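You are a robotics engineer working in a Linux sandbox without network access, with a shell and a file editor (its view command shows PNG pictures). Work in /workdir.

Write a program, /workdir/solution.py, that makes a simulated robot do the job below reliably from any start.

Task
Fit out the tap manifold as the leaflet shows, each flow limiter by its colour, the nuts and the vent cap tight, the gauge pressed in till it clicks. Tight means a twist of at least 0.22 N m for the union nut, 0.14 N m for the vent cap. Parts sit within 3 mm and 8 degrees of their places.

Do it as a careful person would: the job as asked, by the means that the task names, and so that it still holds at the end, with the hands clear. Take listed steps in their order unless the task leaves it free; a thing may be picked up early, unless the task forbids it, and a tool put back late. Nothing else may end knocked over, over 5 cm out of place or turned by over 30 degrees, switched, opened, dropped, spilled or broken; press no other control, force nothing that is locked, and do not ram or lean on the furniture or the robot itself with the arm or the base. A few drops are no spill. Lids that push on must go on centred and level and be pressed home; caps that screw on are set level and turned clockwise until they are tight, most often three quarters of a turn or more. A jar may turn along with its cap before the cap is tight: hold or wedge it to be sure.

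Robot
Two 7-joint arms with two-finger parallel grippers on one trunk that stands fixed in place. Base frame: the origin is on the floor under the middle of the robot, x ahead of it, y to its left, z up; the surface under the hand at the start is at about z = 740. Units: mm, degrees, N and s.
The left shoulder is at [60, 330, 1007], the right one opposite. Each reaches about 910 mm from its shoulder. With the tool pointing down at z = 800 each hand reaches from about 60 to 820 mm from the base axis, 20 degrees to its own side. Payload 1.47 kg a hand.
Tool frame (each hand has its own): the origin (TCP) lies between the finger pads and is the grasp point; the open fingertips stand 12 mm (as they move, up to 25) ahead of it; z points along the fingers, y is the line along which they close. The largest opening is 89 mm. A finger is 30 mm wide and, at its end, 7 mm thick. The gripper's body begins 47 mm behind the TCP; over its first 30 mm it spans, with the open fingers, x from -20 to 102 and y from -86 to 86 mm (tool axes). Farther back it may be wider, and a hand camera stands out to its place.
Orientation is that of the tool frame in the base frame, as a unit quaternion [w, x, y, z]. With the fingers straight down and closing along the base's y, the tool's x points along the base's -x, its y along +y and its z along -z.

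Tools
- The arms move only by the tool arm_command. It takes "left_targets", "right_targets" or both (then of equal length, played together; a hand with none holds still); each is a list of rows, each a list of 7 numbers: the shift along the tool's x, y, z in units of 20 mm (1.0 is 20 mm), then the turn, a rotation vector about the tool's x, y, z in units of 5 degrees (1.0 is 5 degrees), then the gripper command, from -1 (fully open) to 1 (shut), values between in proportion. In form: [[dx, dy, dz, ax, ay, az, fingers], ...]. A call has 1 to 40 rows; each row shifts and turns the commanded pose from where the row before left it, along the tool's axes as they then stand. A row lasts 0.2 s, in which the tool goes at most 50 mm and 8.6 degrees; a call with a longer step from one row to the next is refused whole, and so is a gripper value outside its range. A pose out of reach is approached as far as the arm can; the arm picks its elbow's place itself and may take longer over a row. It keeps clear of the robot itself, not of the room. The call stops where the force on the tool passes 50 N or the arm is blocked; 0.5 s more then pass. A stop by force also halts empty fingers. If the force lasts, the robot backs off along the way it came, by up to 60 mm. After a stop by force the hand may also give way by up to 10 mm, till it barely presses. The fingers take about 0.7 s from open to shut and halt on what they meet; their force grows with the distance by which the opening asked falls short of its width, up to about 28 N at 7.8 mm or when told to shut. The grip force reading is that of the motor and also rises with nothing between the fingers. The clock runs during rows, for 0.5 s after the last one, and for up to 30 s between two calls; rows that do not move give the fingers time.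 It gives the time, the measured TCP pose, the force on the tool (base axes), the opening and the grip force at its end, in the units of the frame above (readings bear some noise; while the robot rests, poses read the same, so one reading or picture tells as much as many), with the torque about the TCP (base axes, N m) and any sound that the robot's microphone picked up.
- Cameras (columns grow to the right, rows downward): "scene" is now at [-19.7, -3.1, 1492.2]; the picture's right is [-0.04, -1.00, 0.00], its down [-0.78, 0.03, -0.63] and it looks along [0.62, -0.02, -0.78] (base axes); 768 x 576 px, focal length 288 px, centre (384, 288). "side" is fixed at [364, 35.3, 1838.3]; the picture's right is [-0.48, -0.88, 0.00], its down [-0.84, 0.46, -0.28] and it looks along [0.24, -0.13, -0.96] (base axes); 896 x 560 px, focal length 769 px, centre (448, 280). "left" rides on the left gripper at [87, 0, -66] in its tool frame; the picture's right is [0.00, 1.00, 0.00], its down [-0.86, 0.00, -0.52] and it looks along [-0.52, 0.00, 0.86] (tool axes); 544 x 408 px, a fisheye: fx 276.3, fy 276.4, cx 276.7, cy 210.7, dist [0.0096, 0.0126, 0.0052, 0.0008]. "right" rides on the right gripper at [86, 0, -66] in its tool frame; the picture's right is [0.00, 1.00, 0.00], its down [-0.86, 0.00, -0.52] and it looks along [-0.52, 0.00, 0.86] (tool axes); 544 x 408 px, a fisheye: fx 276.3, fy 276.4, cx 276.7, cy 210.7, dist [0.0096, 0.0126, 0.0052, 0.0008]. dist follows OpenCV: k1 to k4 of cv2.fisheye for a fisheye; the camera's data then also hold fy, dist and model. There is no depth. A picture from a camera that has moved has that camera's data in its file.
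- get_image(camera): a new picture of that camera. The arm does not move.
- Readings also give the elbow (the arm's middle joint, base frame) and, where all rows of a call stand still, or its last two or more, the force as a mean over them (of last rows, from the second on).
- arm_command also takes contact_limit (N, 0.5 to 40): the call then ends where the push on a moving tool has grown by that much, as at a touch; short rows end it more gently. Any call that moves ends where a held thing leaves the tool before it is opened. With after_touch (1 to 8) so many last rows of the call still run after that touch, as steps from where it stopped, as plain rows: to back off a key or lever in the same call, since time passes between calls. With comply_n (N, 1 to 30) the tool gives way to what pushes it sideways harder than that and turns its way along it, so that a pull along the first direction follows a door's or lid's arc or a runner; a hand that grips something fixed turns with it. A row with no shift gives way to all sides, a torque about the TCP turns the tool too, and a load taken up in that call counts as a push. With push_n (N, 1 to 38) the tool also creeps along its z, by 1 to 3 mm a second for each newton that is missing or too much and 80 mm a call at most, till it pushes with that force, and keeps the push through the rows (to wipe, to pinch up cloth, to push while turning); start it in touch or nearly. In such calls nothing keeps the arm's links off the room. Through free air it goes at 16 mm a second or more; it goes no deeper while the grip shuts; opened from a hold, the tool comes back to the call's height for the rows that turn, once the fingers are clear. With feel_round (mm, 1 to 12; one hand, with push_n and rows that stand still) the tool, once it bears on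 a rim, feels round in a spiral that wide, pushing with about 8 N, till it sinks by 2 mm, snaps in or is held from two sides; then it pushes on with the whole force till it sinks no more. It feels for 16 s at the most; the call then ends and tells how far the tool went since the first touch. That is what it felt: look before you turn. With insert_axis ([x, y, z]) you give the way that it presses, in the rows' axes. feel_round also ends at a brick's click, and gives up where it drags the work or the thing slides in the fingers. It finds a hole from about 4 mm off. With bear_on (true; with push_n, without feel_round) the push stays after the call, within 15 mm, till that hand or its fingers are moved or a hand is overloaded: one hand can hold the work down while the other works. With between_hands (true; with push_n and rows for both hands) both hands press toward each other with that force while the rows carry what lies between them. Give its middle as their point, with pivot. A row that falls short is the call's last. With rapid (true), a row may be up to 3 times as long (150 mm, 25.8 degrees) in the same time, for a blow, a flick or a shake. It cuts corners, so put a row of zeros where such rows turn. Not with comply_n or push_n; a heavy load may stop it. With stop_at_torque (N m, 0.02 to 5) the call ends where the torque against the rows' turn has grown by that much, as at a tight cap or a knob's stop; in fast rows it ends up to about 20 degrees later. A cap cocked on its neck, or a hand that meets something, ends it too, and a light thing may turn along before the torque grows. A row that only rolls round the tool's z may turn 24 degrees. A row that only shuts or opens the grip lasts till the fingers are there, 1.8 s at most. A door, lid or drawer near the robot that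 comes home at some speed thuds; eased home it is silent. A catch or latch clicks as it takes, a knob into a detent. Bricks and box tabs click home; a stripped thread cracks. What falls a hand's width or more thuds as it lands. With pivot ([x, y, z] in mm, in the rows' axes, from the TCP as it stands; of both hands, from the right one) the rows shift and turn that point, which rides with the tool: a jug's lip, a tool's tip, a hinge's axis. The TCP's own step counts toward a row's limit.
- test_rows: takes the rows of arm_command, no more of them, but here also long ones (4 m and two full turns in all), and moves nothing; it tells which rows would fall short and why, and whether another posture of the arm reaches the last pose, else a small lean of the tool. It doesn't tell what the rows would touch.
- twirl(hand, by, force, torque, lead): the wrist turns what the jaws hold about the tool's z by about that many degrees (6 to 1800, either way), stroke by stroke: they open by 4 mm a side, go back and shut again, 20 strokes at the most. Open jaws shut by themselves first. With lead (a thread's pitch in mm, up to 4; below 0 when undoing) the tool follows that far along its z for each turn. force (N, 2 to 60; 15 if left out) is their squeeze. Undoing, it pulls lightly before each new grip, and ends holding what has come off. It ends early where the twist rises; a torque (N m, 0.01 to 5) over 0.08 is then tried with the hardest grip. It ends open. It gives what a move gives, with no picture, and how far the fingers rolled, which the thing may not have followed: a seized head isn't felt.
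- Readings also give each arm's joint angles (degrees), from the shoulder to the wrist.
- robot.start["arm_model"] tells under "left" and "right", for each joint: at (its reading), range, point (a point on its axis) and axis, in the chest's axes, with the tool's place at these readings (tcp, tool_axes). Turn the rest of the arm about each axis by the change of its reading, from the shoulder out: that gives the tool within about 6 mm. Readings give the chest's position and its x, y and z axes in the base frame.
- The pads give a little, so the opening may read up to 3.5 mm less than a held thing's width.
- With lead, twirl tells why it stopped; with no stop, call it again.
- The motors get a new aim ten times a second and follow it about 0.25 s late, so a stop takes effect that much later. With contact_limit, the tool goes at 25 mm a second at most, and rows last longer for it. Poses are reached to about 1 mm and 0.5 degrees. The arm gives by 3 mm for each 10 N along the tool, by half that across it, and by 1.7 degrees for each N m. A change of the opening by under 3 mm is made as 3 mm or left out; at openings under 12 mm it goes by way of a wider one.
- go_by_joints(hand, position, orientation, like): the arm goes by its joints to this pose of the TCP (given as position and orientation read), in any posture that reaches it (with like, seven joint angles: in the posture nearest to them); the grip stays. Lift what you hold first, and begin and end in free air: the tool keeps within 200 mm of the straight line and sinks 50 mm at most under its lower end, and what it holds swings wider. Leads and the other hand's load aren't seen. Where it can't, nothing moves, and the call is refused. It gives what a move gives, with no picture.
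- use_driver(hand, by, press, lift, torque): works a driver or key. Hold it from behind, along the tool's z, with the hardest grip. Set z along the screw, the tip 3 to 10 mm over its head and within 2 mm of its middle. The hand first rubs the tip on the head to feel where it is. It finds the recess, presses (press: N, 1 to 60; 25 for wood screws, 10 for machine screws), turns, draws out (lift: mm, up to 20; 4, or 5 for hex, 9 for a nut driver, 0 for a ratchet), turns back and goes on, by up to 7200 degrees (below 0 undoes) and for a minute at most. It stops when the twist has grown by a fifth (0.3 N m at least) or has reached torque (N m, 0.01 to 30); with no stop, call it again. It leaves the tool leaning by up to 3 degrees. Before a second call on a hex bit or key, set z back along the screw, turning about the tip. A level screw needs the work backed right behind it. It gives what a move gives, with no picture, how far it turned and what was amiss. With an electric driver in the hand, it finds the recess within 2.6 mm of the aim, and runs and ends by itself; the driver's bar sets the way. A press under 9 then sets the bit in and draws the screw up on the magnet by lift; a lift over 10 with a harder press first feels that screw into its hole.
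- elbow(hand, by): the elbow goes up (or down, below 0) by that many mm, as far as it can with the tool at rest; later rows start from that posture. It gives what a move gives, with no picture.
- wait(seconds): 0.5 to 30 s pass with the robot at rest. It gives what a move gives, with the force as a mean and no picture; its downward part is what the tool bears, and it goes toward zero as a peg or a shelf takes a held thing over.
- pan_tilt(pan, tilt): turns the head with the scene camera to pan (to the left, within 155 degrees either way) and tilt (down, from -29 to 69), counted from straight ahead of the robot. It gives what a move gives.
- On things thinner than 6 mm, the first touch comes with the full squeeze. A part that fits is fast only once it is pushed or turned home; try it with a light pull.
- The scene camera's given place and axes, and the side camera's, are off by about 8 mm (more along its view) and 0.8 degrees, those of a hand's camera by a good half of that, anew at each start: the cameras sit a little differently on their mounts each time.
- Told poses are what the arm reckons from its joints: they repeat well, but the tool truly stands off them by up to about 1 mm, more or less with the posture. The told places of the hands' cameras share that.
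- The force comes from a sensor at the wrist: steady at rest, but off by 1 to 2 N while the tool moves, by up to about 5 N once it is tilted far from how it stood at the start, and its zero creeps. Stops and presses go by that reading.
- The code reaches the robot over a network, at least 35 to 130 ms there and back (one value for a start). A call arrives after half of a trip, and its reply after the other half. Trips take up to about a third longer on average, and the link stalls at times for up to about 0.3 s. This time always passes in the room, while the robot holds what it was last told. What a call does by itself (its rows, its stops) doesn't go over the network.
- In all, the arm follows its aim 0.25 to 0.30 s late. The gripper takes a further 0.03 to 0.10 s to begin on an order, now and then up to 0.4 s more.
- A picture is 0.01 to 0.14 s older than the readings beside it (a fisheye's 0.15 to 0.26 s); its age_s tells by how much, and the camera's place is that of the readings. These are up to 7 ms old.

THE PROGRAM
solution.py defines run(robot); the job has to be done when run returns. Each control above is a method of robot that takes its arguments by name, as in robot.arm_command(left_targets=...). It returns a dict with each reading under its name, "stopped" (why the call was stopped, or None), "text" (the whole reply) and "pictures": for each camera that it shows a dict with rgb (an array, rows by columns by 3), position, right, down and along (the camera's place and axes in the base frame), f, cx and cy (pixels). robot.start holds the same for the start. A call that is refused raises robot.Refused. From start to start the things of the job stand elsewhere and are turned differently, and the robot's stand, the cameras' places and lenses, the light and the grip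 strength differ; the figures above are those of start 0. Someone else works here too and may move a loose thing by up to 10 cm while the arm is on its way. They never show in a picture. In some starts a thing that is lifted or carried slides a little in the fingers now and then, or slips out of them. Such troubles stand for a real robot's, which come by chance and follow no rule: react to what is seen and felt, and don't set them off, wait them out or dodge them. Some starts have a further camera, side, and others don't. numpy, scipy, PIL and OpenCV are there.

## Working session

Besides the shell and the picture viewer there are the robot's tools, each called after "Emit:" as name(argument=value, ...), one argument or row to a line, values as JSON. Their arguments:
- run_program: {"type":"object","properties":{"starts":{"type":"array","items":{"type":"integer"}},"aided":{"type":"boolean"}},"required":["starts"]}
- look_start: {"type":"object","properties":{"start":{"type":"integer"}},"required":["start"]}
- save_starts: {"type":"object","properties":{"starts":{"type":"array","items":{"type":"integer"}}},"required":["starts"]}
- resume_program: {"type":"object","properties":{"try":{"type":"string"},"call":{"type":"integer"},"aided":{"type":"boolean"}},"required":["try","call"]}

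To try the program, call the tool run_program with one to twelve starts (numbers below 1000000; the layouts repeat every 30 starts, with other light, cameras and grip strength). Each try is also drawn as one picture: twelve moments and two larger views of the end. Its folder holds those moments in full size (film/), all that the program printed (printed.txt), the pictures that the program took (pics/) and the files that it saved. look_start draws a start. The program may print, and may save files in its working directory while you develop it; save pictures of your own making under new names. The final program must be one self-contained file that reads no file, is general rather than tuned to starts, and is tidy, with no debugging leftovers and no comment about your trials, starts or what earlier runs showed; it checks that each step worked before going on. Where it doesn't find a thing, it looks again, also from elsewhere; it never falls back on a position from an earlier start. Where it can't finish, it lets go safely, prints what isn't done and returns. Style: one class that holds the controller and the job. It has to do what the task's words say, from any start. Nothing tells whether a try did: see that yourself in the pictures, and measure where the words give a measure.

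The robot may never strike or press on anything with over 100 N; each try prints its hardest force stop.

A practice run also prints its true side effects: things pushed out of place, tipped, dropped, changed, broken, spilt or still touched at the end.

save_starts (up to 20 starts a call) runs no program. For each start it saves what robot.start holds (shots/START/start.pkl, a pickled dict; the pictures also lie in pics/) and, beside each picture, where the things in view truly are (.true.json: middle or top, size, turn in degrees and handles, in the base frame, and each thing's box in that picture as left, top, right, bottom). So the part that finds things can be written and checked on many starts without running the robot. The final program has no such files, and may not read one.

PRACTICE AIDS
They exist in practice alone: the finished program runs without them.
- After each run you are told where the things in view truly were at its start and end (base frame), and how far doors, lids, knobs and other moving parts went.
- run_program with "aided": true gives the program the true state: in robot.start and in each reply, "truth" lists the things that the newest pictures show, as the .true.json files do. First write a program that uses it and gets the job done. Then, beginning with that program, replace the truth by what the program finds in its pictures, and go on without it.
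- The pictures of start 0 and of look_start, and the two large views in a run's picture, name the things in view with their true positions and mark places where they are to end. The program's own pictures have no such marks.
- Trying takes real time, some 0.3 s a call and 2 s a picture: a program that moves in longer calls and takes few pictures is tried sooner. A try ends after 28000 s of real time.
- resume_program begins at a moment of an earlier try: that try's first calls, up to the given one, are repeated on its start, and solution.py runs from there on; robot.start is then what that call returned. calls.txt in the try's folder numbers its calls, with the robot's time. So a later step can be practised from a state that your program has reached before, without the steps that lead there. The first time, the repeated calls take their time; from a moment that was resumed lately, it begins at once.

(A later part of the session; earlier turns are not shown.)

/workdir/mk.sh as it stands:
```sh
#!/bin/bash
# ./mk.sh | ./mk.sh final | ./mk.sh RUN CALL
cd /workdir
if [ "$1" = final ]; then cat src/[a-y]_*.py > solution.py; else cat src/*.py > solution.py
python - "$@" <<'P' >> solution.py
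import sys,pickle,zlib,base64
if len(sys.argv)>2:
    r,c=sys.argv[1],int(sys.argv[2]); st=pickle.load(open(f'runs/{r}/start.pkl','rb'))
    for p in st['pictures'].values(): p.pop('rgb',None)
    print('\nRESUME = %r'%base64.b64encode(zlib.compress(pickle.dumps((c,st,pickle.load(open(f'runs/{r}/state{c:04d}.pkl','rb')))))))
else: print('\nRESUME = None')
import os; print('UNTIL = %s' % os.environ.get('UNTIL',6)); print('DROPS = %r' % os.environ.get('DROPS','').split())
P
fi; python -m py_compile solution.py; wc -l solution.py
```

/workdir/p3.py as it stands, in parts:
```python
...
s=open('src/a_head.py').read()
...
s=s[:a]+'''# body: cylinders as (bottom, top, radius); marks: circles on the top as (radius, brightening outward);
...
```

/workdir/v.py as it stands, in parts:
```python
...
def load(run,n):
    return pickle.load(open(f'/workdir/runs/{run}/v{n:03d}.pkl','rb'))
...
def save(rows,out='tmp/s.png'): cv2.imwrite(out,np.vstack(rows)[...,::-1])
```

```bash
cd /workdir && cat runs/039_start37/printed.txt | uniq -c; grep "EXAMINED\|SETBACK\|^#[0-9]* [a-z]" runs/039_start37/log.txt | grep -v ODD | cut -c1-150 | sed -n 4,34p
```

```text
      1 Setback: the strainer slipped in the fingers
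      1 The manifold is fitted out.
#276     EXAMINED strainer v6-6 False [400.   41.4 750. ] az 0 el 90
#276 search 0.18
#368   EXAMINED strainer v31-34 True [370.3  61.6 750. ] az 0 el 90 (mesh s [-1.7 -0.4  0. ] tilt 0)
#368 stock 8162 missing () blu[482.3 -72.9]0.88 gre[ 498.8 -190.6]0.86 ora[ 372.7 -137.4]0.86 nut[ 602.2 -246.5]0.84 nut[ 572.4 -186.7]0.84 nut[546.1 
#368 install {kind=strainer foot=[636.1 332.  740. ] axis=[0. 0. 1.] score=0.77} 3
#387 secure
#390 install {kind=strainer foot=[595.  353.8 740. ] axis=[0. 0. 1.] score=0.81} 1
#401     SETBACK aim_at the strainer slipped in the fingers
#401   SETBACK install the strainer slipped in the fingers
#401 get_clear the strainer slipped in the fingers
#404 search 0.18
#497   EXAMINED strainer v65-68 True [614.  174.1 750. ] az -180 el -90 (mesh s [-2.  -1.9  0. ] tilt 180)
#497 stock 8211 missing () blu[482.3 -72.9]0.88 gre[ 498.8 -190.6]0.86 ora[ 372.7 -137.4]0.86 nut[ 602.2 -246.5]0.84 nut[ 572.4 -186.7]0.84 nut[546.1 
#497 turn_over {kind=strainer foot=[614.  174.1 760. ] axis=[-0. -0. -1.] score=0.56}
#531     EXAMINED strainer v70-73 True [438.8  -1.4 748. ] az -40 el 0 (mesh s [ 0.8 -0.4  0. ] tilt 91)
#531 turn_over {kind=strainer foot=[431.1   5.  748. ] axis=[ 0.8 -0.6  0. ]}
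#561     EXAMINED strainer v75-78 True [435.9   3.4 750. ] az 0 el 90 (mesh s [-0.1 -0.6  0. ] tilt 0)
#561 install {kind=strainer foot=[544.  344.4 740. ] axis=[0. 0. 1.] score=0.75} 1
#583 secure
#586 install {kind=strainer foot=[435.9   3.4 740. ] axis=[0. 0. 1.]} 4
#605 secure
#608 install {kind=strainer foot=[370.3  61.6 740. ] axis=[0. 0. 1.] score=0.79} 2
#626 secure
```

```bash
cd /workdir && cp -r src src_040 && DROPS="strainer tail gauge" ./mk.sh
```

```text
1770 solution.py
```

Emit:
run_program(
  starts=[42,43,44,45,46,47,48,49],
  aided=true,
)

```text
start 42: the program ran to its end; ended at 2318 s after 1560 calls; force stops 0; side effects: none; picture: runs/041_start42/film.png
truly, at the start (base frame, mm): mesh strainer middle [489.0, 210.0, 750.0], turned 98.0 degrees; green flow limiter middle [606.0, -53.0, 748.0], turned -115.0 degrees; hose tail middle [828.0, 175.0, 760.0], turned -131.0 degrees; mesh strainer middle [609.0, 375.0, 750.0], turned -120.0 degrees; orange flow limiter middle [502.0, -263.0, 748.0], turned -17.0 degrees; hose tail middle [500.0, 344.0, 760.0], turned 10.0 degrees; mesh strainer middle [679.0, 322.0, 750.0], turned 81.0 degrees; blue flow limiter middle [477.0, -7.0, 748.0], turned 24.0 degrees; hose tail middle [607.0, 27.0, 760.0], turned -8.0 degrees; mesh strainer middle [575.0, 285.0, 750.0], turned -19.0 degrees; green flow limiter middle [628.0, -243.0, 748.0], turned -71.0 degrees; hose tail middle [408.0, 131.0, 760.0], turned 74.0 degrees; union nut middle [557.0, 102.0, 752.0], turned 85.0 degrees; union nut middle [672.0, -62.0, 752.0], turned 83.0 degrees; union nut middle [639.0, -183.0, 752.0], turned -141.0 degrees; union nut middle [718.0, -260.0, 752.0], turned 72.0 degrees
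truly, at the end (base frame, mm): mesh strainer middle [736.0, 93.0, 801.0], turned 84.0 degrees; green flow limiter middle [736.0, 159.0, 819.0], turned -93.0 degrees; hose tail middle [736.0, 93.0, 838.0], turned -140.0 degrees; mesh strainer middle [736.0, 159.0, 801.0], turned -162.0 degrees; hose tail middle [735.0, 159.0, 838.0], turned -5.0 degrees; mesh strainer middle [736.0, -39.0, 801.0], turned 8.0 degrees; blue flow limiter middle [736.0, 27.0, 819.0], turned 37.0 degrees; hose tail middle [736.0, -39.0, 838.0], turned -6.0 degrees; mesh strainer middle [736.0, 27.0, 801.0], turned -125.0 degrees; hose tail middle [736.0, 28.0, 838.0], turned 79.0 degrees; union nut middle [736.0, 159.0, 821.0], turned 84.0 degrees; union nut middle [736.0, 93.0, 821.0], turned 77.0 degrees; union nut middle [736.0, 27.0, 821.0], turned -138.0 degrees; union nut middle [736.0, -39.0, 821.0], turned 78.0 degrees; pressure gauge middle [736.0, 225.0, 813.0], turned 149.0 degrees; vent cap middle [736.0, -105.0, 807.0], turned 51.0 degrees
Setback: the strainer slipped in the fingers
Setback: the strainer slipped in the fingers
Setback: the tail slipped in the fingers
Setback: the tail is not as it was
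Setback: the gauge slipped in the fingers
The manifold is fitted out.

start 43: the program ran to its end; ended at 1984 s after 1284 calls; force stops 0; side effects: none; picture: runs/041_start43/film.png
truly, at the start (base frame, mm): mesh strainer middle [518.0, 123.0, 750.0], turned -151.0 degrees; green flow limiter middle [383.0, 18.0, 748.0], turned -16.0 degrees; hose tail middle [765.0, 289.0, 760.0], turned 123.0 degrees; mesh strainer middle [507.0, 398.0, 750.0], turned -10.0 degrees; orange flow limiter middle [462.0, -109.0, 748.0], turned 45.0 degrees; hose tail middle [410.0, 213.0, 760.0], turned -90.0 degrees; mesh strainer middle [577.0, -8.0, 750.0], turned -12.0 degrees; blue flow limiter middle [516.0, -140.0, 748.0], turned -80.0 degrees; hose tail middle [619.0, 83.0, 760.0], turned 72.0 degrees; mesh strainer middle [748.0, 129.0, 750.0], turned 1.0 degrees; green flow limiter middle [508.0, -248.0, 748.0], turned 65.0 degrees; hose tail middle [521.0, 333.0, 760.0], turned 36.0 degrees; union nut middle [596.0, -57.0, 752.0], turned 79.0 degrees; union nut middle [592.0, -128.0, 752.0], turned -99.0 degrees; union nut middle [695.0, -192.0, 752.0], turned -64.0 degrees; union nut middle [614.0, -285.0, 752.0], turned -96.0 degrees
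truly, at the end (base frame, mm): mesh strainer middle [686.0, 93.0, 801.0], turned -152.0 degrees; green flow limiter middle [686.0, 158.0, 819.0], turned 15.0 degrees; hose tail middle [685.0, 27.0, 838.0], turned 78.0 degrees; mesh strainer middle [686.0, 159.0, 801.0], turned -79.0 degrees; orange flow limiter middle [685.0, 93.0, 819.0], turned 76.0 degrees; hose tail middle [685.0, 93.0, 838.0], turned -94.0 degrees; mesh strainer middle [686.0, -39.0, 801.0], turned -15.0 degrees; blue flow limiter middle [685.0, 27.0, 819.0], turned -60.0 degrees; hose tail middle [686.0, -38.0, 838.0], turned 53.0 degrees; mesh strainer middle [686.0, 27.0, 801.0], turned -92.0 degrees; green flow limiter middle [686.0, -39.0, 819.0], turned 89.0 degrees; hose tail middle [686.0, 159.0, 838.0], turned 19.0 degrees; union nut middle [686.0, 159.0, 821.0], turned 87.0 degrees; union nut middle [686.0, 93.0, 821.0], turned -121.0 degrees; union nut middle [686.0, 27.0, 821.0], turned -96.0 degrees; union nut middle [686.0, -39.0, 821.0], turned -95.0 degrees
Setback: the strainer slipped in the fingers
Setback: the fingers did not get hold of the strainer
Setback: the tail slipped in the fingers
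Setback: the tail slipped in the fingers
Setback: the gauge slipped in the fingers
The manifold is fitted out.

start 44: the program ran to its end; ended at 1702 s after 1159 calls; force stops 0; side effects: none; picture: runs/041_start44/film.png
truly, at the start (base frame, mm): mesh strainer middle [559.0, -83.0, 750.0], turned 110.0 degrees; green flow limiter middle [467.0, -230.0, 748.0], turned -160.0 degrees; hose tail middle [558.0, 156.0, 760.0], turned 95.0 degrees; mesh strainer middle [456.0, 100.0, 750.0], turned -93.0 degrees; orange flow limiter middle [415.0, -262.0, 748.0], turned 110.0 degrees; hose tail middle [557.0, -21.0, 760.0], turned 38.0 degrees; mesh strainer middle [784.0, 136.0, 750.0], turned -56.0 degrees; blue flow limiter middle [710.0, -362.0, 748.0], turned 171.0 degrees; hose tail middle [496.0, -128.0, 760.0], turned 30.0 degrees; mesh strainer middle [510.0, 253.0, 750.0], turned -100.0 degrees; green flow limiter middle [505.0, -283.0, 748.0], turned 54.0 degrees; hose tail middle [585.0, 93.0, 760.0], turned -116.0 degrees; union nut middle [602.0, -133.0, 752.0], turned 100.0 degrees; union nut middle [598.0, -215.0, 752.0], turned 70.0 degrees; union nut middle [540.0, -351.0, 752.0], turned -102.0 degrees; union nut middle [641.0, -419.0, 752.0], turned -53.0 degrees
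truly, at the end (base frame, mm): mesh strainer middle [686.0, -189.0, 801.0], turned 91.0 degrees; green flow limiter middle [686.0, 9.0, 819.0], turned -132.0 degrees; hose tail middle [685.0, 9.0, 838.0], turned 81.0 degrees; mesh strainer middle [686.0, -123.0, 801.0], turned -126.0 degrees; orange flow limiter middle [686.0, -57.0, 819.0], turned 136.0 degrees; hose tail middle [685.0, -123.0, 838.0], turned 24.0 degrees; mesh strainer middle [686.0, -57.0, 801.0], turned -55.0 degrees; blue flow limiter middle [686.0, -123.0, 819.0], turned -171.0 degrees; hose tail middle [685.0, -189.0, 838.0], turned 20.0 degrees; mesh strainer middle [686.0, 9.0, 801.0], turned -119.0 degrees; green flow limiter middle [686.0, -189.0, 819.0], turned 62.0 degrees; hose tail middle [685.0, -57.0, 838.0], turned -119.0 degrees; union nut middle [686.0, 9.0, 821.0], turned 89.0 degrees; union nut middle [686.0, -57.0, 821.0], turned 88.0 degrees; union nut middle [686.0, -123.0, 821.0], turned -129.0 degrees; union nut middle [686.0, -189.0, 821.0], turned -33.0 degrees
Setback: the strainer slipped in the fingers
Setback: the tail slipped in the fingers
Setback: the gauge slipped in the fingers
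The manifold is fitted out.

start 45: the program ran to its end; ended at 2012 s after 1314 calls; force stops 0; side effects: none; picture: runs/041_start45/film.png
truly, at the start (base frame, mm): mesh strainer middle [558.0, 212.0, 750.0], turned 108.0 degrees; green flow limiter middle [425.0, -104.0, 748.0], turned 76.0 degrees; hose tail middle [595.0, 96.0, 760.0], turned -98.0 degrees; mesh strainer middle [595.0, 284.0, 750.0], turned -143.0 degrees; orange flow limiter middle [464.0, -293.0, 748.0], turned -176.0 degrees; hose tail middle [492.0, 102.0, 760.0], turned -177.0 degrees; mesh strainer middle [606.0, 185.0, 750.0], turned 141.0 degrees; blue flow limiter middle [563.0, -144.0, 748.0], turned -111.0 degrees; hose tail middle [426.0, -16.0, 760.0], turned 56.0 degrees; mesh strainer middle [588.0, 13.0, 750.0], turned -83.0 degrees; green flow limiter middle [659.0, -231.0, 748.0], turned -81.0 degrees; hose tail middle [485.0, 297.0, 760.0], turned 89.0 degrees; union nut middle [577.0, -80.0, 752.0], turned -80.0 degrees; union nut middle [513.0, -66.0, 752.0], turned 79.0 degrees; union nut middle [580.0, -259.0, 752.0], turned -178.0 degrees; union nut middle [655.0, -314.0, 752.0], turned -131.0 degrees
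truly, at the end (base frame, mm): mesh strainer middle [686.0, 44.0, 801.0], turned 84.0 degrees; green flow limiter middle [686.0, 110.0, 819.0], turned 108.0 degrees; hose tail middle [686.0, -23.0, 838.0], turned -123.0 degrees; mesh strainer middle [686.0, 109.0, 801.0], turned -162.0 degrees; orange flow limiter middle [686.0, 44.0, 819.0], turned -145.0 degrees; hose tail middle [685.0, 44.0, 838.0], turned 175.0 degrees; mesh strainer middle [686.0, -89.0, 801.0], turned 16.0 degrees; blue flow limiter middle [686.0, -23.0, 819.0], turned -97.0 degrees; hose tail middle [686.0, -90.0, 838.0], turned 33.0 degrees; mesh strainer middle [686.0, -22.0, 801.0], turned -87.0 degrees; green flow limiter middle [686.0, -89.0, 819.0], turned -69.0 degrees; hose tail middle [686.0, 109.0, 838.0], turned 75.0 degrees; union nut middle [686.0, 43.0, 821.0], turned -100.0 degrees; union nut middle [686.0, 109.0, 821.0], turned 82.0 degrees; union nut middle [686.0, -23.0, 821.0], turned -162.0 degrees; union nut middle [686.0, -89.0, 821.0], turned -126.0 degrees
Setback: the strainer slipped in the fingers
Setback: the tail slipped in the fingers
Setback: the gauge slipped in the fingers
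The manifold is fitted out.

start 46: the program ran to its end; ended at 3426 s after 2667 calls; force stops 0; side effects: none; picture: runs/041_start46/film.png
truly, at the start (base frame, mm): mesh strainer middle [488.0, 173.0, 750.0], turned -73.0 degrees; green flow limiter middle [516.0, -164.0, 748.0], turned -77.0 degrees; hose tail middle [500.0, -27.0, 760.0], turned 117.0 degrees; mesh strainer middle [487.0, 24.0, 750.0], turned 172.0 degrees; orange flow limiter middle [422.0, -382.0, 748.0], turned -131.0 degrees; hose tail middle [600.0, 39.0, 760.0], turned 11.0 degrees; mesh strainer middle [568.0, 210.0, 750.0], turned 11.0 degrees; blue flow limiter middle [469.0, -187.0, 748.0], turned -52.0 degrees; hose tail middle [628.0, -101.0, 760.0], turned 47.0 degrees; mesh strainer middle [768.0, -28.0, 750.0], turned 126.0 degrees; green flow limiter middle [498.0, -343.0, 748.0], turned -168.0 degrees; hose tail middle [637.0, 244.0, 760.0], turned 32.0 degrees; union nut middle [574.0, -115.0, 752.0], turned -70.0 degrees; union nut middle [574.0, -224.0, 752.0], turned -88.0 degrees; union nut middle [512.0, -271.0, 752.0], turned -80.0 degrees; union nut middle [608.0, -409.0, 752.0], turned -15.0 degrees
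truly, at the end (base frame, mm): mesh strainer middle [686.0, -123.0, 801.0], turned -98.0 degrees; green flow limiter middle [686.0, 9.0, 819.0], turned -58.0 degrees; hose tail middle [500.0, -27.0, 760.0], turned 117.0 degrees; mesh strainer middle [686.0, -189.0, 801.0], turned 168.0 degrees; orange flow limiter middle [685.0, -57.0, 819.0], turned -99.0 degrees; hose tail middle [598.0, 41.0, 760.0], turned 2.0 degrees; mesh strainer middle [686.0, -57.0, 801.0], turned -18.0 degrees; blue flow limiter middle [686.0, -123.0, 819.0], turned -54.0 degrees; hose tail middle [471.0, 59.0, 760.0], turned 51.0 degrees; mesh strainer middle [685.0, 9.0, 801.0], turned -49.0 degrees; green flow limiter middle [686.0, -189.0, 819.0], turned -154.0 degrees; hose tail middle [631.0, 35.0, 749.0], turned -35.0 degrees; union nut middle [574.0, -115.0, 752.0], turned -70.0 degrees; union nut middle [574.0, -224.0, 752.0], turned -88.0 degrees; union nut middle [512.0, -271.0, 752.0], turned -80.0 degrees; union nut middle [608.0, -409.0, 752.0], turned -15.0 degrees
Setback: the strainer slipped in the fingers
Setback: the fingers did not get hold of the strainer
Setback: the tail slipped in the fingers
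Setback: the fingers did not get hold of the tail
Setback: the fingers did not get hold of the tail
Setback: the fingers did not get hold of the tail
Setback: the fingers did not get hold of the tail
Setback: the fingers did not get hold of the tail
Setback: the fingers did not get hold of the tail
Setback: the fingers did not get hold of the tail
Setback: the fingers did not get hold of the tail
Setback: the fingers did not get hold of the tail
Setback: the fingers did not get hold of the tail
Setback: the fingers did not get hold of the tail
Setback: the fingers did not get hold of the tail
Setback: the fingers did not get hold of the tail
Setback: the fingers did not get hold of the tail
Not done: tail at tap 1, tail at tap 2, tail at tap 3, tail at tap 4, nut at tap 1, nut at tap 2, nut at tap 3, nut at tap 4, gauge at the gauge port, cap at the vent

start 47: the program ran to its end; ended at 1871 s after 1208 calls; force stops 0; side effects: none; picture: runs/041_start47/film.png
truly, at the start (base frame, mm): mesh strainer middle [525.0, 170.0, 750.0], turned 96.0 degrees; green flow limiter middle [511.0, -75.0, 748.0], turned 29.0 degrees; hose tail middle [544.0, 253.0, 760.0], turned 48.0 degrees; mesh strainer middle [615.0, 289.0, 750.0], turned -105.0 degrees; orange flow limiter middle [474.0, -321.0, 748.0], turned 116.0 degrees; hose tail middle [556.0, -52.0, 760.0], turned 55.0 degrees; mesh strainer middle [590.0, 231.0, 750.0], turned -67.0 degrees; blue flow limiter middle [622.0, -311.0, 748.0], turned -45.0 degrees; hose tail middle [806.0, 148.0, 760.0], turned 135.0 degrees; mesh strainer middle [555.0, 137.0, 750.0], turned 81.0 degrees; green flow limiter middle [441.0, -189.0, 748.0], turned 87.0 degrees; hose tail middle [443.0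, -73.0, 760.0], turned -170.0 degrees; union nut middle [571.0, -166.0, 752.0], turned -82.0 degrees; union nut middle [598.0, -223.0, 752.0], turned -86.0 degrees; union nut middle [551.0, -279.0, 752.0], turned 114.0 degrees; union nut middle [669.0, -371.0, 752.0], turned 18.0 degrees
truly, at the end (base frame, mm): mesh strainer middle [686.0, -7.0, 801.0], turned 66.0 degrees; green flow limiter middle [686.0, 59.0, 819.0], turned 31.0 degrees; hose tail middle [685.0, 59.0, 838.0], turned 33.0 degrees; mesh strainer middle [686.0, -138.0, 801.0], turned -131.0 degrees; orange flow limiter middle [686.0, -7.0, 819.0], turned 145.0 degrees; hose tail middle [686.0, -72.0, 838.0], turned 51.0 degrees; mesh strainer middle [686.0, 59.0, 801.0], turned -89.0 degrees; blue flow limiter middle [686.0, -72.0, 819.0], turned -26.0 degrees; hose tail middle [686.0, -7.0, 838.0], turned 98.0 degrees; mesh strainer middle [686.0, -73.0, 801.0], turned 52.0 degrees; green flow limiter middle [686.0, -139.0, 819.0], turned 84.0 degrees; hose tail middle [686.0, -139.0, 838.0], turned 175.0 degrees; union nut middle [686.0, 59.0, 821.0], turned -84.0 degrees; union nut middle [686.0, -7.0, 821.0], turned -93.0 degrees; union nut middle [686.0, -73.0, 821.0], turned 118.0 degrees; union nut middle [686.0, -139.0, 821.0], turned 27.0 degrees
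Setback: the strainer slipped in the fingers
Setback: the fingers did not get hold of the strainer
Setback: the tail slipped in the fingers
Setback: the gauge slipped in the fingers
The manifold is fitted out.

start 48: the program ran to its end; ended at 2284 s after 1830 calls; force stops 0; side effects: none; picture: runs/041_start48/film.png
truly, at the start (base frame, mm): mesh strainer middle [598.0, 147.0, 750.0], turned -128.0 degrees; green flow limiter middle [529.0, -98.0, 748.0], turned -89.0 degrees; hose tail middle [505.0, 365.0, 760.0], turned -152.0 degrees; mesh strainer middle [422.0, 433.0, 750.0], turned 173.0 degrees; orange flow limiter middle [413.0, -187.0, 748.0], turned -64.0 degrees; hose tail middle [788.0, 266.0, 760.0], turned -63.0 degrees; mesh strainer middle [473.0, 118.0, 750.0], turned 97.0 degrees; blue flow limiter middle [521.0, 22.0, 748.0], turned 8.0 degrees; hose tail middle [529.0, 99.0, 760.0], turned -162.0 degrees; mesh strainer middle [632.0, 473.0, 750.0], turned 7.0 degrees; green flow limiter middle [549.0, -192.0, 748.0], turned -124.0 degrees; hose tail middle [824.0, 467.0, 760.0], turned 55.0 degrees; union nut middle [583.0, 13.0, 752.0], turned -70.0 degrees; union nut middle [589.0, -70.0, 752.0], turned 126.0 degrees; union nut middle [598.0, -168.0, 752.0], turned -115.0 degrees; union nut middle [591.0, -330.0, 752.0], turned -116.0 degrees
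truly, at the end (base frame, mm): mesh strainer middle [686.0, 143.0, 801.0], turned -162.0 degrees; green flow limiter middle [686.0, 209.0, 819.0], turned -57.0 degrees; hose tail middle [505.0, 365.0, 760.0], turned -152.0 degrees; orange flow limiter middle [686.0, 143.0, 819.0], turned -26.0 degrees; hose tail middle [788.0, 266.0, 760.0], turned -63.0 degrees; mesh strainer middle [686.0, 77.0, 801.0], turned 95.0 degrees; blue flow limiter middle [686.0, 77.0, 819.0], turned 20.0 degrees; hose tail middle [529.0, 99.0, 760.0], turned -162.0 degrees; mesh strainer middle [686.0, 11.0, 801.0], turned 19.0 degrees; green flow limiter middle [686.0, 11.0, 819.0], turned -111.0 degrees; hose tail middle [829.0, 454.0, 749.0], turned -12.0 degrees; union nut middle [583.0, 13.0, 752.0], turned -70.0 degrees; union nut middle [589.0, -70.0, 752.0], turned 126.0 degrees; union nut middle [598.0, -168.0, 752.0], turned -115.0 degrees; union nut middle [591.0, -330.0, 752.0], turned -116.0 degrees; pressure gauge middle [871.0, 310.0, 761.0], turned 91.0 degrees
Setback: the strainer slipped in the fingers
Setback: the fingers did not get hold of the strainer
Setback: the tail slipped in the fingers
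Setback: the fingers did not get hold of the tail
Setback: the fingers did not get hold of the tail
Setback: the fingers did not get hold of the tail
Setback: the fingers did not get hold of the tail
Setback: the fingers did not get hold of the tail
Setback: the fingers did not get hold of the tail
Setback: the fingers did not get hold of the tail
Setback: the fingers did not get hold of the tail
Setback: the fingers did not get hold of the tail
Setback: the fingers did not get hold of the tail
Setback: the fingers did not get hold of the tail
Setback: the fingers did not get hold of the tail
Setback: the fingers did not get hold of the tail
Setback: the fingers did not get hold of the tail
Not done: tail at tap 1, tail at tap 2, tail at tap 3, tail at tap 4, nut at tap 1, nut at tap 2, nut at tap 3, nut at tap 4, gauge at the gauge port, cap at the vent

start 49: the program ran to its end; ended at 2130 s after 1438 calls; force stops 0; side effects: none; picture: runs/041_start49/film.png
truly, at the start (base frame, mm): mesh strainer middle [572.0, 109.0, 750.0], turned 42.0 degrees; green flow limiter middle [545.0, -186.0, 748.0], turned -1.0 degrees; hose tail middle [775.0, 402.0, 760.0], turned 68.0 degrees; mesh strainer middle [643.0, 391.0, 750.0], turned 62.0 degrees; orange flow limiter middle [580.0, -260.0, 748.0], turned -139.0 degrees; hose tail middle [451.0, 308.0, 760.0], turned 97.0 degrees; mesh strainer middle [510.0, 456.0, 750.0], turned 91.0 degrees; blue flow limiter middle [526.0, -22.0, 748.0], turned 122.0 degrees; hose tail middle [806.0, 70.0, 760.0], turned 124.0 degrees; mesh strainer middle [796.0, 196.0, 750.0], turned 55.0 degrees; green flow limiter middle [523.0, -101.0, 748.0], turned 80.0 degrees; hose tail middle [411.0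, 78.0, 760.0], turned 165.0 degrees; union nut middle [471.0, 44.0, 752.0], turned 32.0 degrees; union nut middle [572.0, -16.0, 752.0], turned -95.0 degrees; union nut middle [728.0, -135.0, 752.0], turned -82.0 degrees; union nut middle [609.0, -202.0, 752.0], turned 101.0 degrees
truly, at the end (base frame, mm): mesh strainer middle [686.0, 143.0, 801.0], turned -17.0 degrees; green flow limiter middle [686.0, 11.0, 819.0], turned 22.0 degrees; hose tail middle [686.0, 209.0, 838.0], turned 36.0 degrees; mesh strainer middle [686.0, 11.0, 801.0], turned 25.0 degrees; orange flow limiter middle [686.0, 143.0, 819.0], turned -109.0 degrees; hose tail middle [685.0, 144.0, 838.0], turned 82.0 degrees; blue flow limiter middle [686.0, 77.0, 819.0], turned 134.0 degrees; hose tail middle [686.0, 11.0, 838.0], turned 97.0 degrees; mesh strainer middle [686.0, 77.0, 801.0], turned 63.0 degrees; green flow limiter middle [686.0, 209.0, 819.0], turned 111.0 degrees; hose tail middle [685.0, 77.0, 838.0], turned 178.0 degrees; union nut middle [686.0, 209.0, 821.0], turned 50.0 degrees; union nut middle [686.0, 143.0, 821.0], turned -93.0 degrees; union nut middle [686.0, 77.0, 821.0], turned -89.0 degrees; union nut middle [686.0, 11.0, 821.0], turned 103.0 degrees; pressure gauge middle [686.0, 275.0, 813.0], turned 58.0 degrees
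Setback: the fingers did not get hold of the strainer
Setback: the strainer slipped in the fingers
Setback: the strainer slipped in the fingers
Setback: the tail slipped in the fingers
Setback: the fingers did not get hold of the tail
Setback: the gauge slipped in the fingers
The manifold is fitted out.
```

```bash
cd /workdir && for s in 46 48; do echo == $s; sed -n '/tail slipped/,$p' runs/041_start$s/log.txt | grep "EXAMINED\|grip \|move \|fingers \|SETBACK grip" | sed 's/T\[[^]]*\]//; s/STOP.*/STOP/; s/kind=tail //; s/score=[0-9.]*//' | cut -c1-175 | head -14; done
```

```text
== 46
#1223   EXAMINED tail v327-330 True [625.7  31.5 750.5] az -100 el -14 (hose t [-3.3 -0.5  0.5] tilt 104)
#1224   grip left {foot=[629.1  50.6 755.3] axis=[-0.2 -1.  -0.2] } [623.8  45.6 769.8] R 40 -22 [0. 0. 1.] 0
#1229     move left [623.8  45.6 769.8] -> True [624.4  45.3 772.5] e[ 0.4 -0.2  1.9] F[-1.0, 0.3, 3.6]  op50.0 
#1230     fingers left 0 -> None [622.4  42.5 779.2] e[-1.6 -3.   8.6] F[-6.8, 2.2, 13.5]  op13.6 
#1232     SETBACK grip the fingers did not get hold of the tail
#1232   SETBACK turn_over the fingers did not get hold of the tail
#1232 get_clear the fingers did not get hold of the tail
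#1330   EXAMINED tail v355-358 True [627.1  27.3 750.5] az -100 el -14 (hose t [-1.9 -0.7  0.5] tilt 104)
#1331   grip left {foot=[630.4  46.4 755.3] axis=[-0.2 -1.  -0.2] } [619.7  42.4 768.6] R 40 52 [0. 0. 1.] 0
#1335     fingers left 0 -> None [613.3  45.8 772.8] e[-6.2  3.5  4.7] F[-19.0, 6.7, 13.7]  op17.6 
#1337     SETBACK grip the fingers did not get hold of the tail
#1337   SETBACK turn_over the fingers did not get hold of the tail
#1337 get_clear the fingers did not get hold of the tail
#1435   EXAMINED tail v383-386 True [629.6  29.9 750.5] az -90 el -14 (hose t [-1.4 -1.1  1.5] tilt 104)
== 48
#544   EXAMINED tail v131-132 True [804.  455.8 750.5] az -120 el -14 (hose t [-0.  -0.2  0.5] tilt 104)
#545   grip left {foot=[813.7 472.6 755.3] axis=[-0.5 -0.8 -0.2] } [807.5 469.4 770.2] R 40 25 [0. 0. 1.] 0
#548     SETBACK grip the fingers did not get hold of the tail
#548   SETBACK turn_over the fingers did not get hold of the tail
#548 get_clear the fingers did not get hold of the tail
#635   EXAMINED tail v157-158 True [805.9 454.9 750.5] az -120 el -14 (hose t [-0.1 -1.1  1.5] tilt 103)
#638   grip left {foot=[815.6 471.7 755.3] axis=[-0.5 -0.8 -0.2] } [809.4 468.6 770.2] R 40 25 [0. 0. 1.] 0
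#641     SETBACK grip the fingers did not get hold of the tail
#641   SETBACK turn_over the fingers did not get hold of the tail
#641 get_clear the fingers did not get hold of the tail
#727   EXAMINED tail v183-184 True [807.  454.6 750.5] az -120 el -14 (hose t [ 0.  -1.4  1.5] tilt 103)
#728   grip left {foot=[816.7 471.4 755.3] axis=[-0.5 -0.8 -0.2] } [810.6 468.2 770.2] R 40 25 [0. 0. 1.] 0
#731     SETBACK grip the fingers did not get hold of the tail
#731   SETBACK turn_over the fingers did not get hold of the tail
```

```bash
cd /workdir && sed -n '/tail slipped/,$p' runs/041_start48/log.txt | grep "EXAMINED\|grip left\|grip right\|move \|fingers [lr]\|plan_turn" | sed 's/T\[[^]]*\]//; s/STOP.*/STOP/; s/kind=tail //g; s/score=[0-9.]*//' | cut -c1-260 | grep -v plan_turn | awk 'NR>6' | cut -c1-140 | head -22; sed -n 545,549p runs/041_start48/calls.txt; sed -n '/tail slipped/,$p' runs/041_start46/log.txt | grep "grip left\|grip right\|fingers [lr]" | sed 's/T\[[^]]*\]//; s/{.*}//' | cut -c1-120 | sed -n 5,22p
```

```text
#816   EXAMINED tail v209-210 True [808.8 455.2 750.5] az -120 el -14 (hose t [ 0.8 -0.8  1.5] tilt 103)
#819   grip left {foot=[818.5 472.  755.3] axis=[-0.5 -0.8 -0.2] } [812.3 468.8 770.2] R 40 25 [0. 0. 1.] 0
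#909   EXAMINED tail v235-236 True [809.4 455.2 750.5] az -120 el -14 (hose t [ 0.4 -0.8  1.5] tilt 103)
#910   grip left {foot=[819.1 472.  755.3] axis=[-0.5 -0.8 -0.2] } [812.9 468.9 770.2] R 40 25 [0. 0. 1.] 0
#1002   EXAMINED tail v261-262 True [809.8 455.7 750.5] az -120 el -14 (hose t [-0.2 -0.3  1.5] tilt 103)
#1005   grip left {foot=[819.5 472.5 755.3] axis=[-0.5 -0.8 -0.2] } [811.1 470.6 769.9] R 40 40 [0. 0. 1.] 0
#1095   EXAMINED tail v287-288 True [811.5 455.3 750.5] az -120 el -14 (hose t [ 0.5 -1.7  1.5] tilt 103)
#1096   grip left {foot=[821.2 472.1 755.3] axis=[-0.5 -0.8 -0.2] } [815.1 468.9 770.2] R 40 25 [0. 0. 1.] 0
#1186   EXAMINED tail v313-314 True [811.7 455.8 750.5] az -120 el -14 (hose t [ 0.7 -1.2  1.5] tilt 103)
#1189   grip left {foot=[821.4 472.6 755.3] axis=[-0.5 -0.8 -0.2] } [813.  470.7 769.9] R 40 40 [0. 0. 1.] 0
#1274   EXAMINED tail v339-339 False [813.2 455.3 760. ] az 0 el 90 (hose t [ 0.2 -1.7 11. ] tilt 103)
#1280   EXAMINED tail v340-341 True [812.8 455.6 750.5] az -120 el -14 (hose t [-0.2 -1.4  1.5] tilt 103)
#1281   grip left {foot=[822.6 472.4 755.3] axis=[-0.5 -0.8 -0.2] } [816.4 469.2 770.2] R 40 25 [0. 0. 1.] 0
#1372   EXAMINED tail v366-367 True [814.7 457.  750.5] az -120 el -14 (hose t [-0.3 -1.   1.5] tilt 103)
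#1373   grip left {foot=[824.4 473.8 755.3] axis=[-0.5 -0.8 -0.2] } [818.2 470.6 770.2] R 40 25 [0. 0. 1.] 0
#1464   EXAMINED tail v392-393 True [815.3 457.1 750.5] az -120 el -14 (hose t [ 0.3 -0.9  1.5] tilt 103)
#1465   grip left {foot=[825.  473.9 755.3] axis=[-0.5 -0.8 -0.2] } [816.7 472.  769.9] R 40 40 [0. 0. 1.] 0
#1554   EXAMINED tail v418-419 True [816.3 457.8 750.5] az -120 el -14 (hose t [ 0.3 -0.2  1.5] tilt 103)
#1555   grip left {foot=[826.  474.6 755.3] axis=[-0.5 -0.8 -0.2] } [817.6 472.7 769.9] R 40 40 [0. 0. 1.] 0
#1644   EXAMINED tail v444-445 True [817.8 457.4 750.5] az -120 el -14 (hose t [-0.2 -0.6  1.5] tilt 103)
#1647   grip left {foot=[827.5 474.2 755.3] axis=[-0.5 -0.8 -0.2] } [819.1 472.4 769.9] R 40 40 [0. 0. 1.] 0
#1736   EXAMINED tail v470-471 True [818.6 457.1 750.5] az -120 el -14 (hose t [-0.4 -0.9  1.5] tilt 103)
545 707.7 s arm_command
546 709.6 s arm_command
547 712.3 s arm_command
548 714.5 s arm_command
549 715.5 s wait
#1437   grip right  [623.2  43.5 769.9] R 40 40 [0. 0. 1.] 0
#1540   grip left  [625.3  44.1 770.2] R 40 25 [0. 0. 1.] 0
#1543     fingers left 0 -> None [624.8  42.9 781.3] e[-0.5 -1.5  8.1] F[-6.4, 2.7, 11.1]  op13.2 
#1642   grip left  [622.4  42.9 769.9] R 40 40 [0. 0. 1.] 0
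#1745   grip right  [621.9  44.5 769.8] R 40 -22 [0. 0. 1.] 0
#1853   grip left  [621.5  44.2 770.2] R 40 25 [0. 0. 1.] 0
#1856     fingers left 0 -> None [621.6  42.1 781. ] e[-0.2 -1.6  9.8] F[-9.0, 4.0, 15.6]  op13.6 
#1955   grip left  [619.4  42.4 769.9] R 40 40 [0. 0. 1.] 0
#1958     fingers left 0 -> None [616.9  43.1 781.4] e[-2.   2.   8.1] F[-11.5, 5.7, 13.7]  op14.4 
#2060   grip left  [617.   44.9 768.6] R 40 52 [0. 0. 1.] 0
#2165   grip right  [615.9  46.2 768.6] R 40 52 [0. 0. 1.] 0
#2267   grip right  [619.2  46.6 769.9] R 40 40 [0. 0. 1.] 0
#2366   grip left  [623.9  47.8 769.8] R 40 -22 [0. 0. 1.] 0
#2370     fingers left 0 -> None [624.8  45.7 781.6] e[ 0.7 -1.6 10.6] F[-4.7, 4.1, 14.7]  op13.6 
#2467   grip right  [614.7  43.9 768.6] R 40 52 [0. 0. 1.] 0
#2570   grip right  [620.1  45.4 769.9] R 40 40 [0. 0. 1.] 0
```

```bash
cd /workdir && python - <<'E'
import pickle
from PIL import Image
W=Image.new('RGB',(1088,408))
for i,(r,n) in enumerate((('041_start48',131),('041_start46',327))):
    W.paste(Image.fromarray(pickle.load(open(f'runs/{r}/v{n:03d}.pkl','rb'))['pic']['rgb']),(544*i,0))
W.save('tmp/s.png')
E
```

```text
(no output)
```

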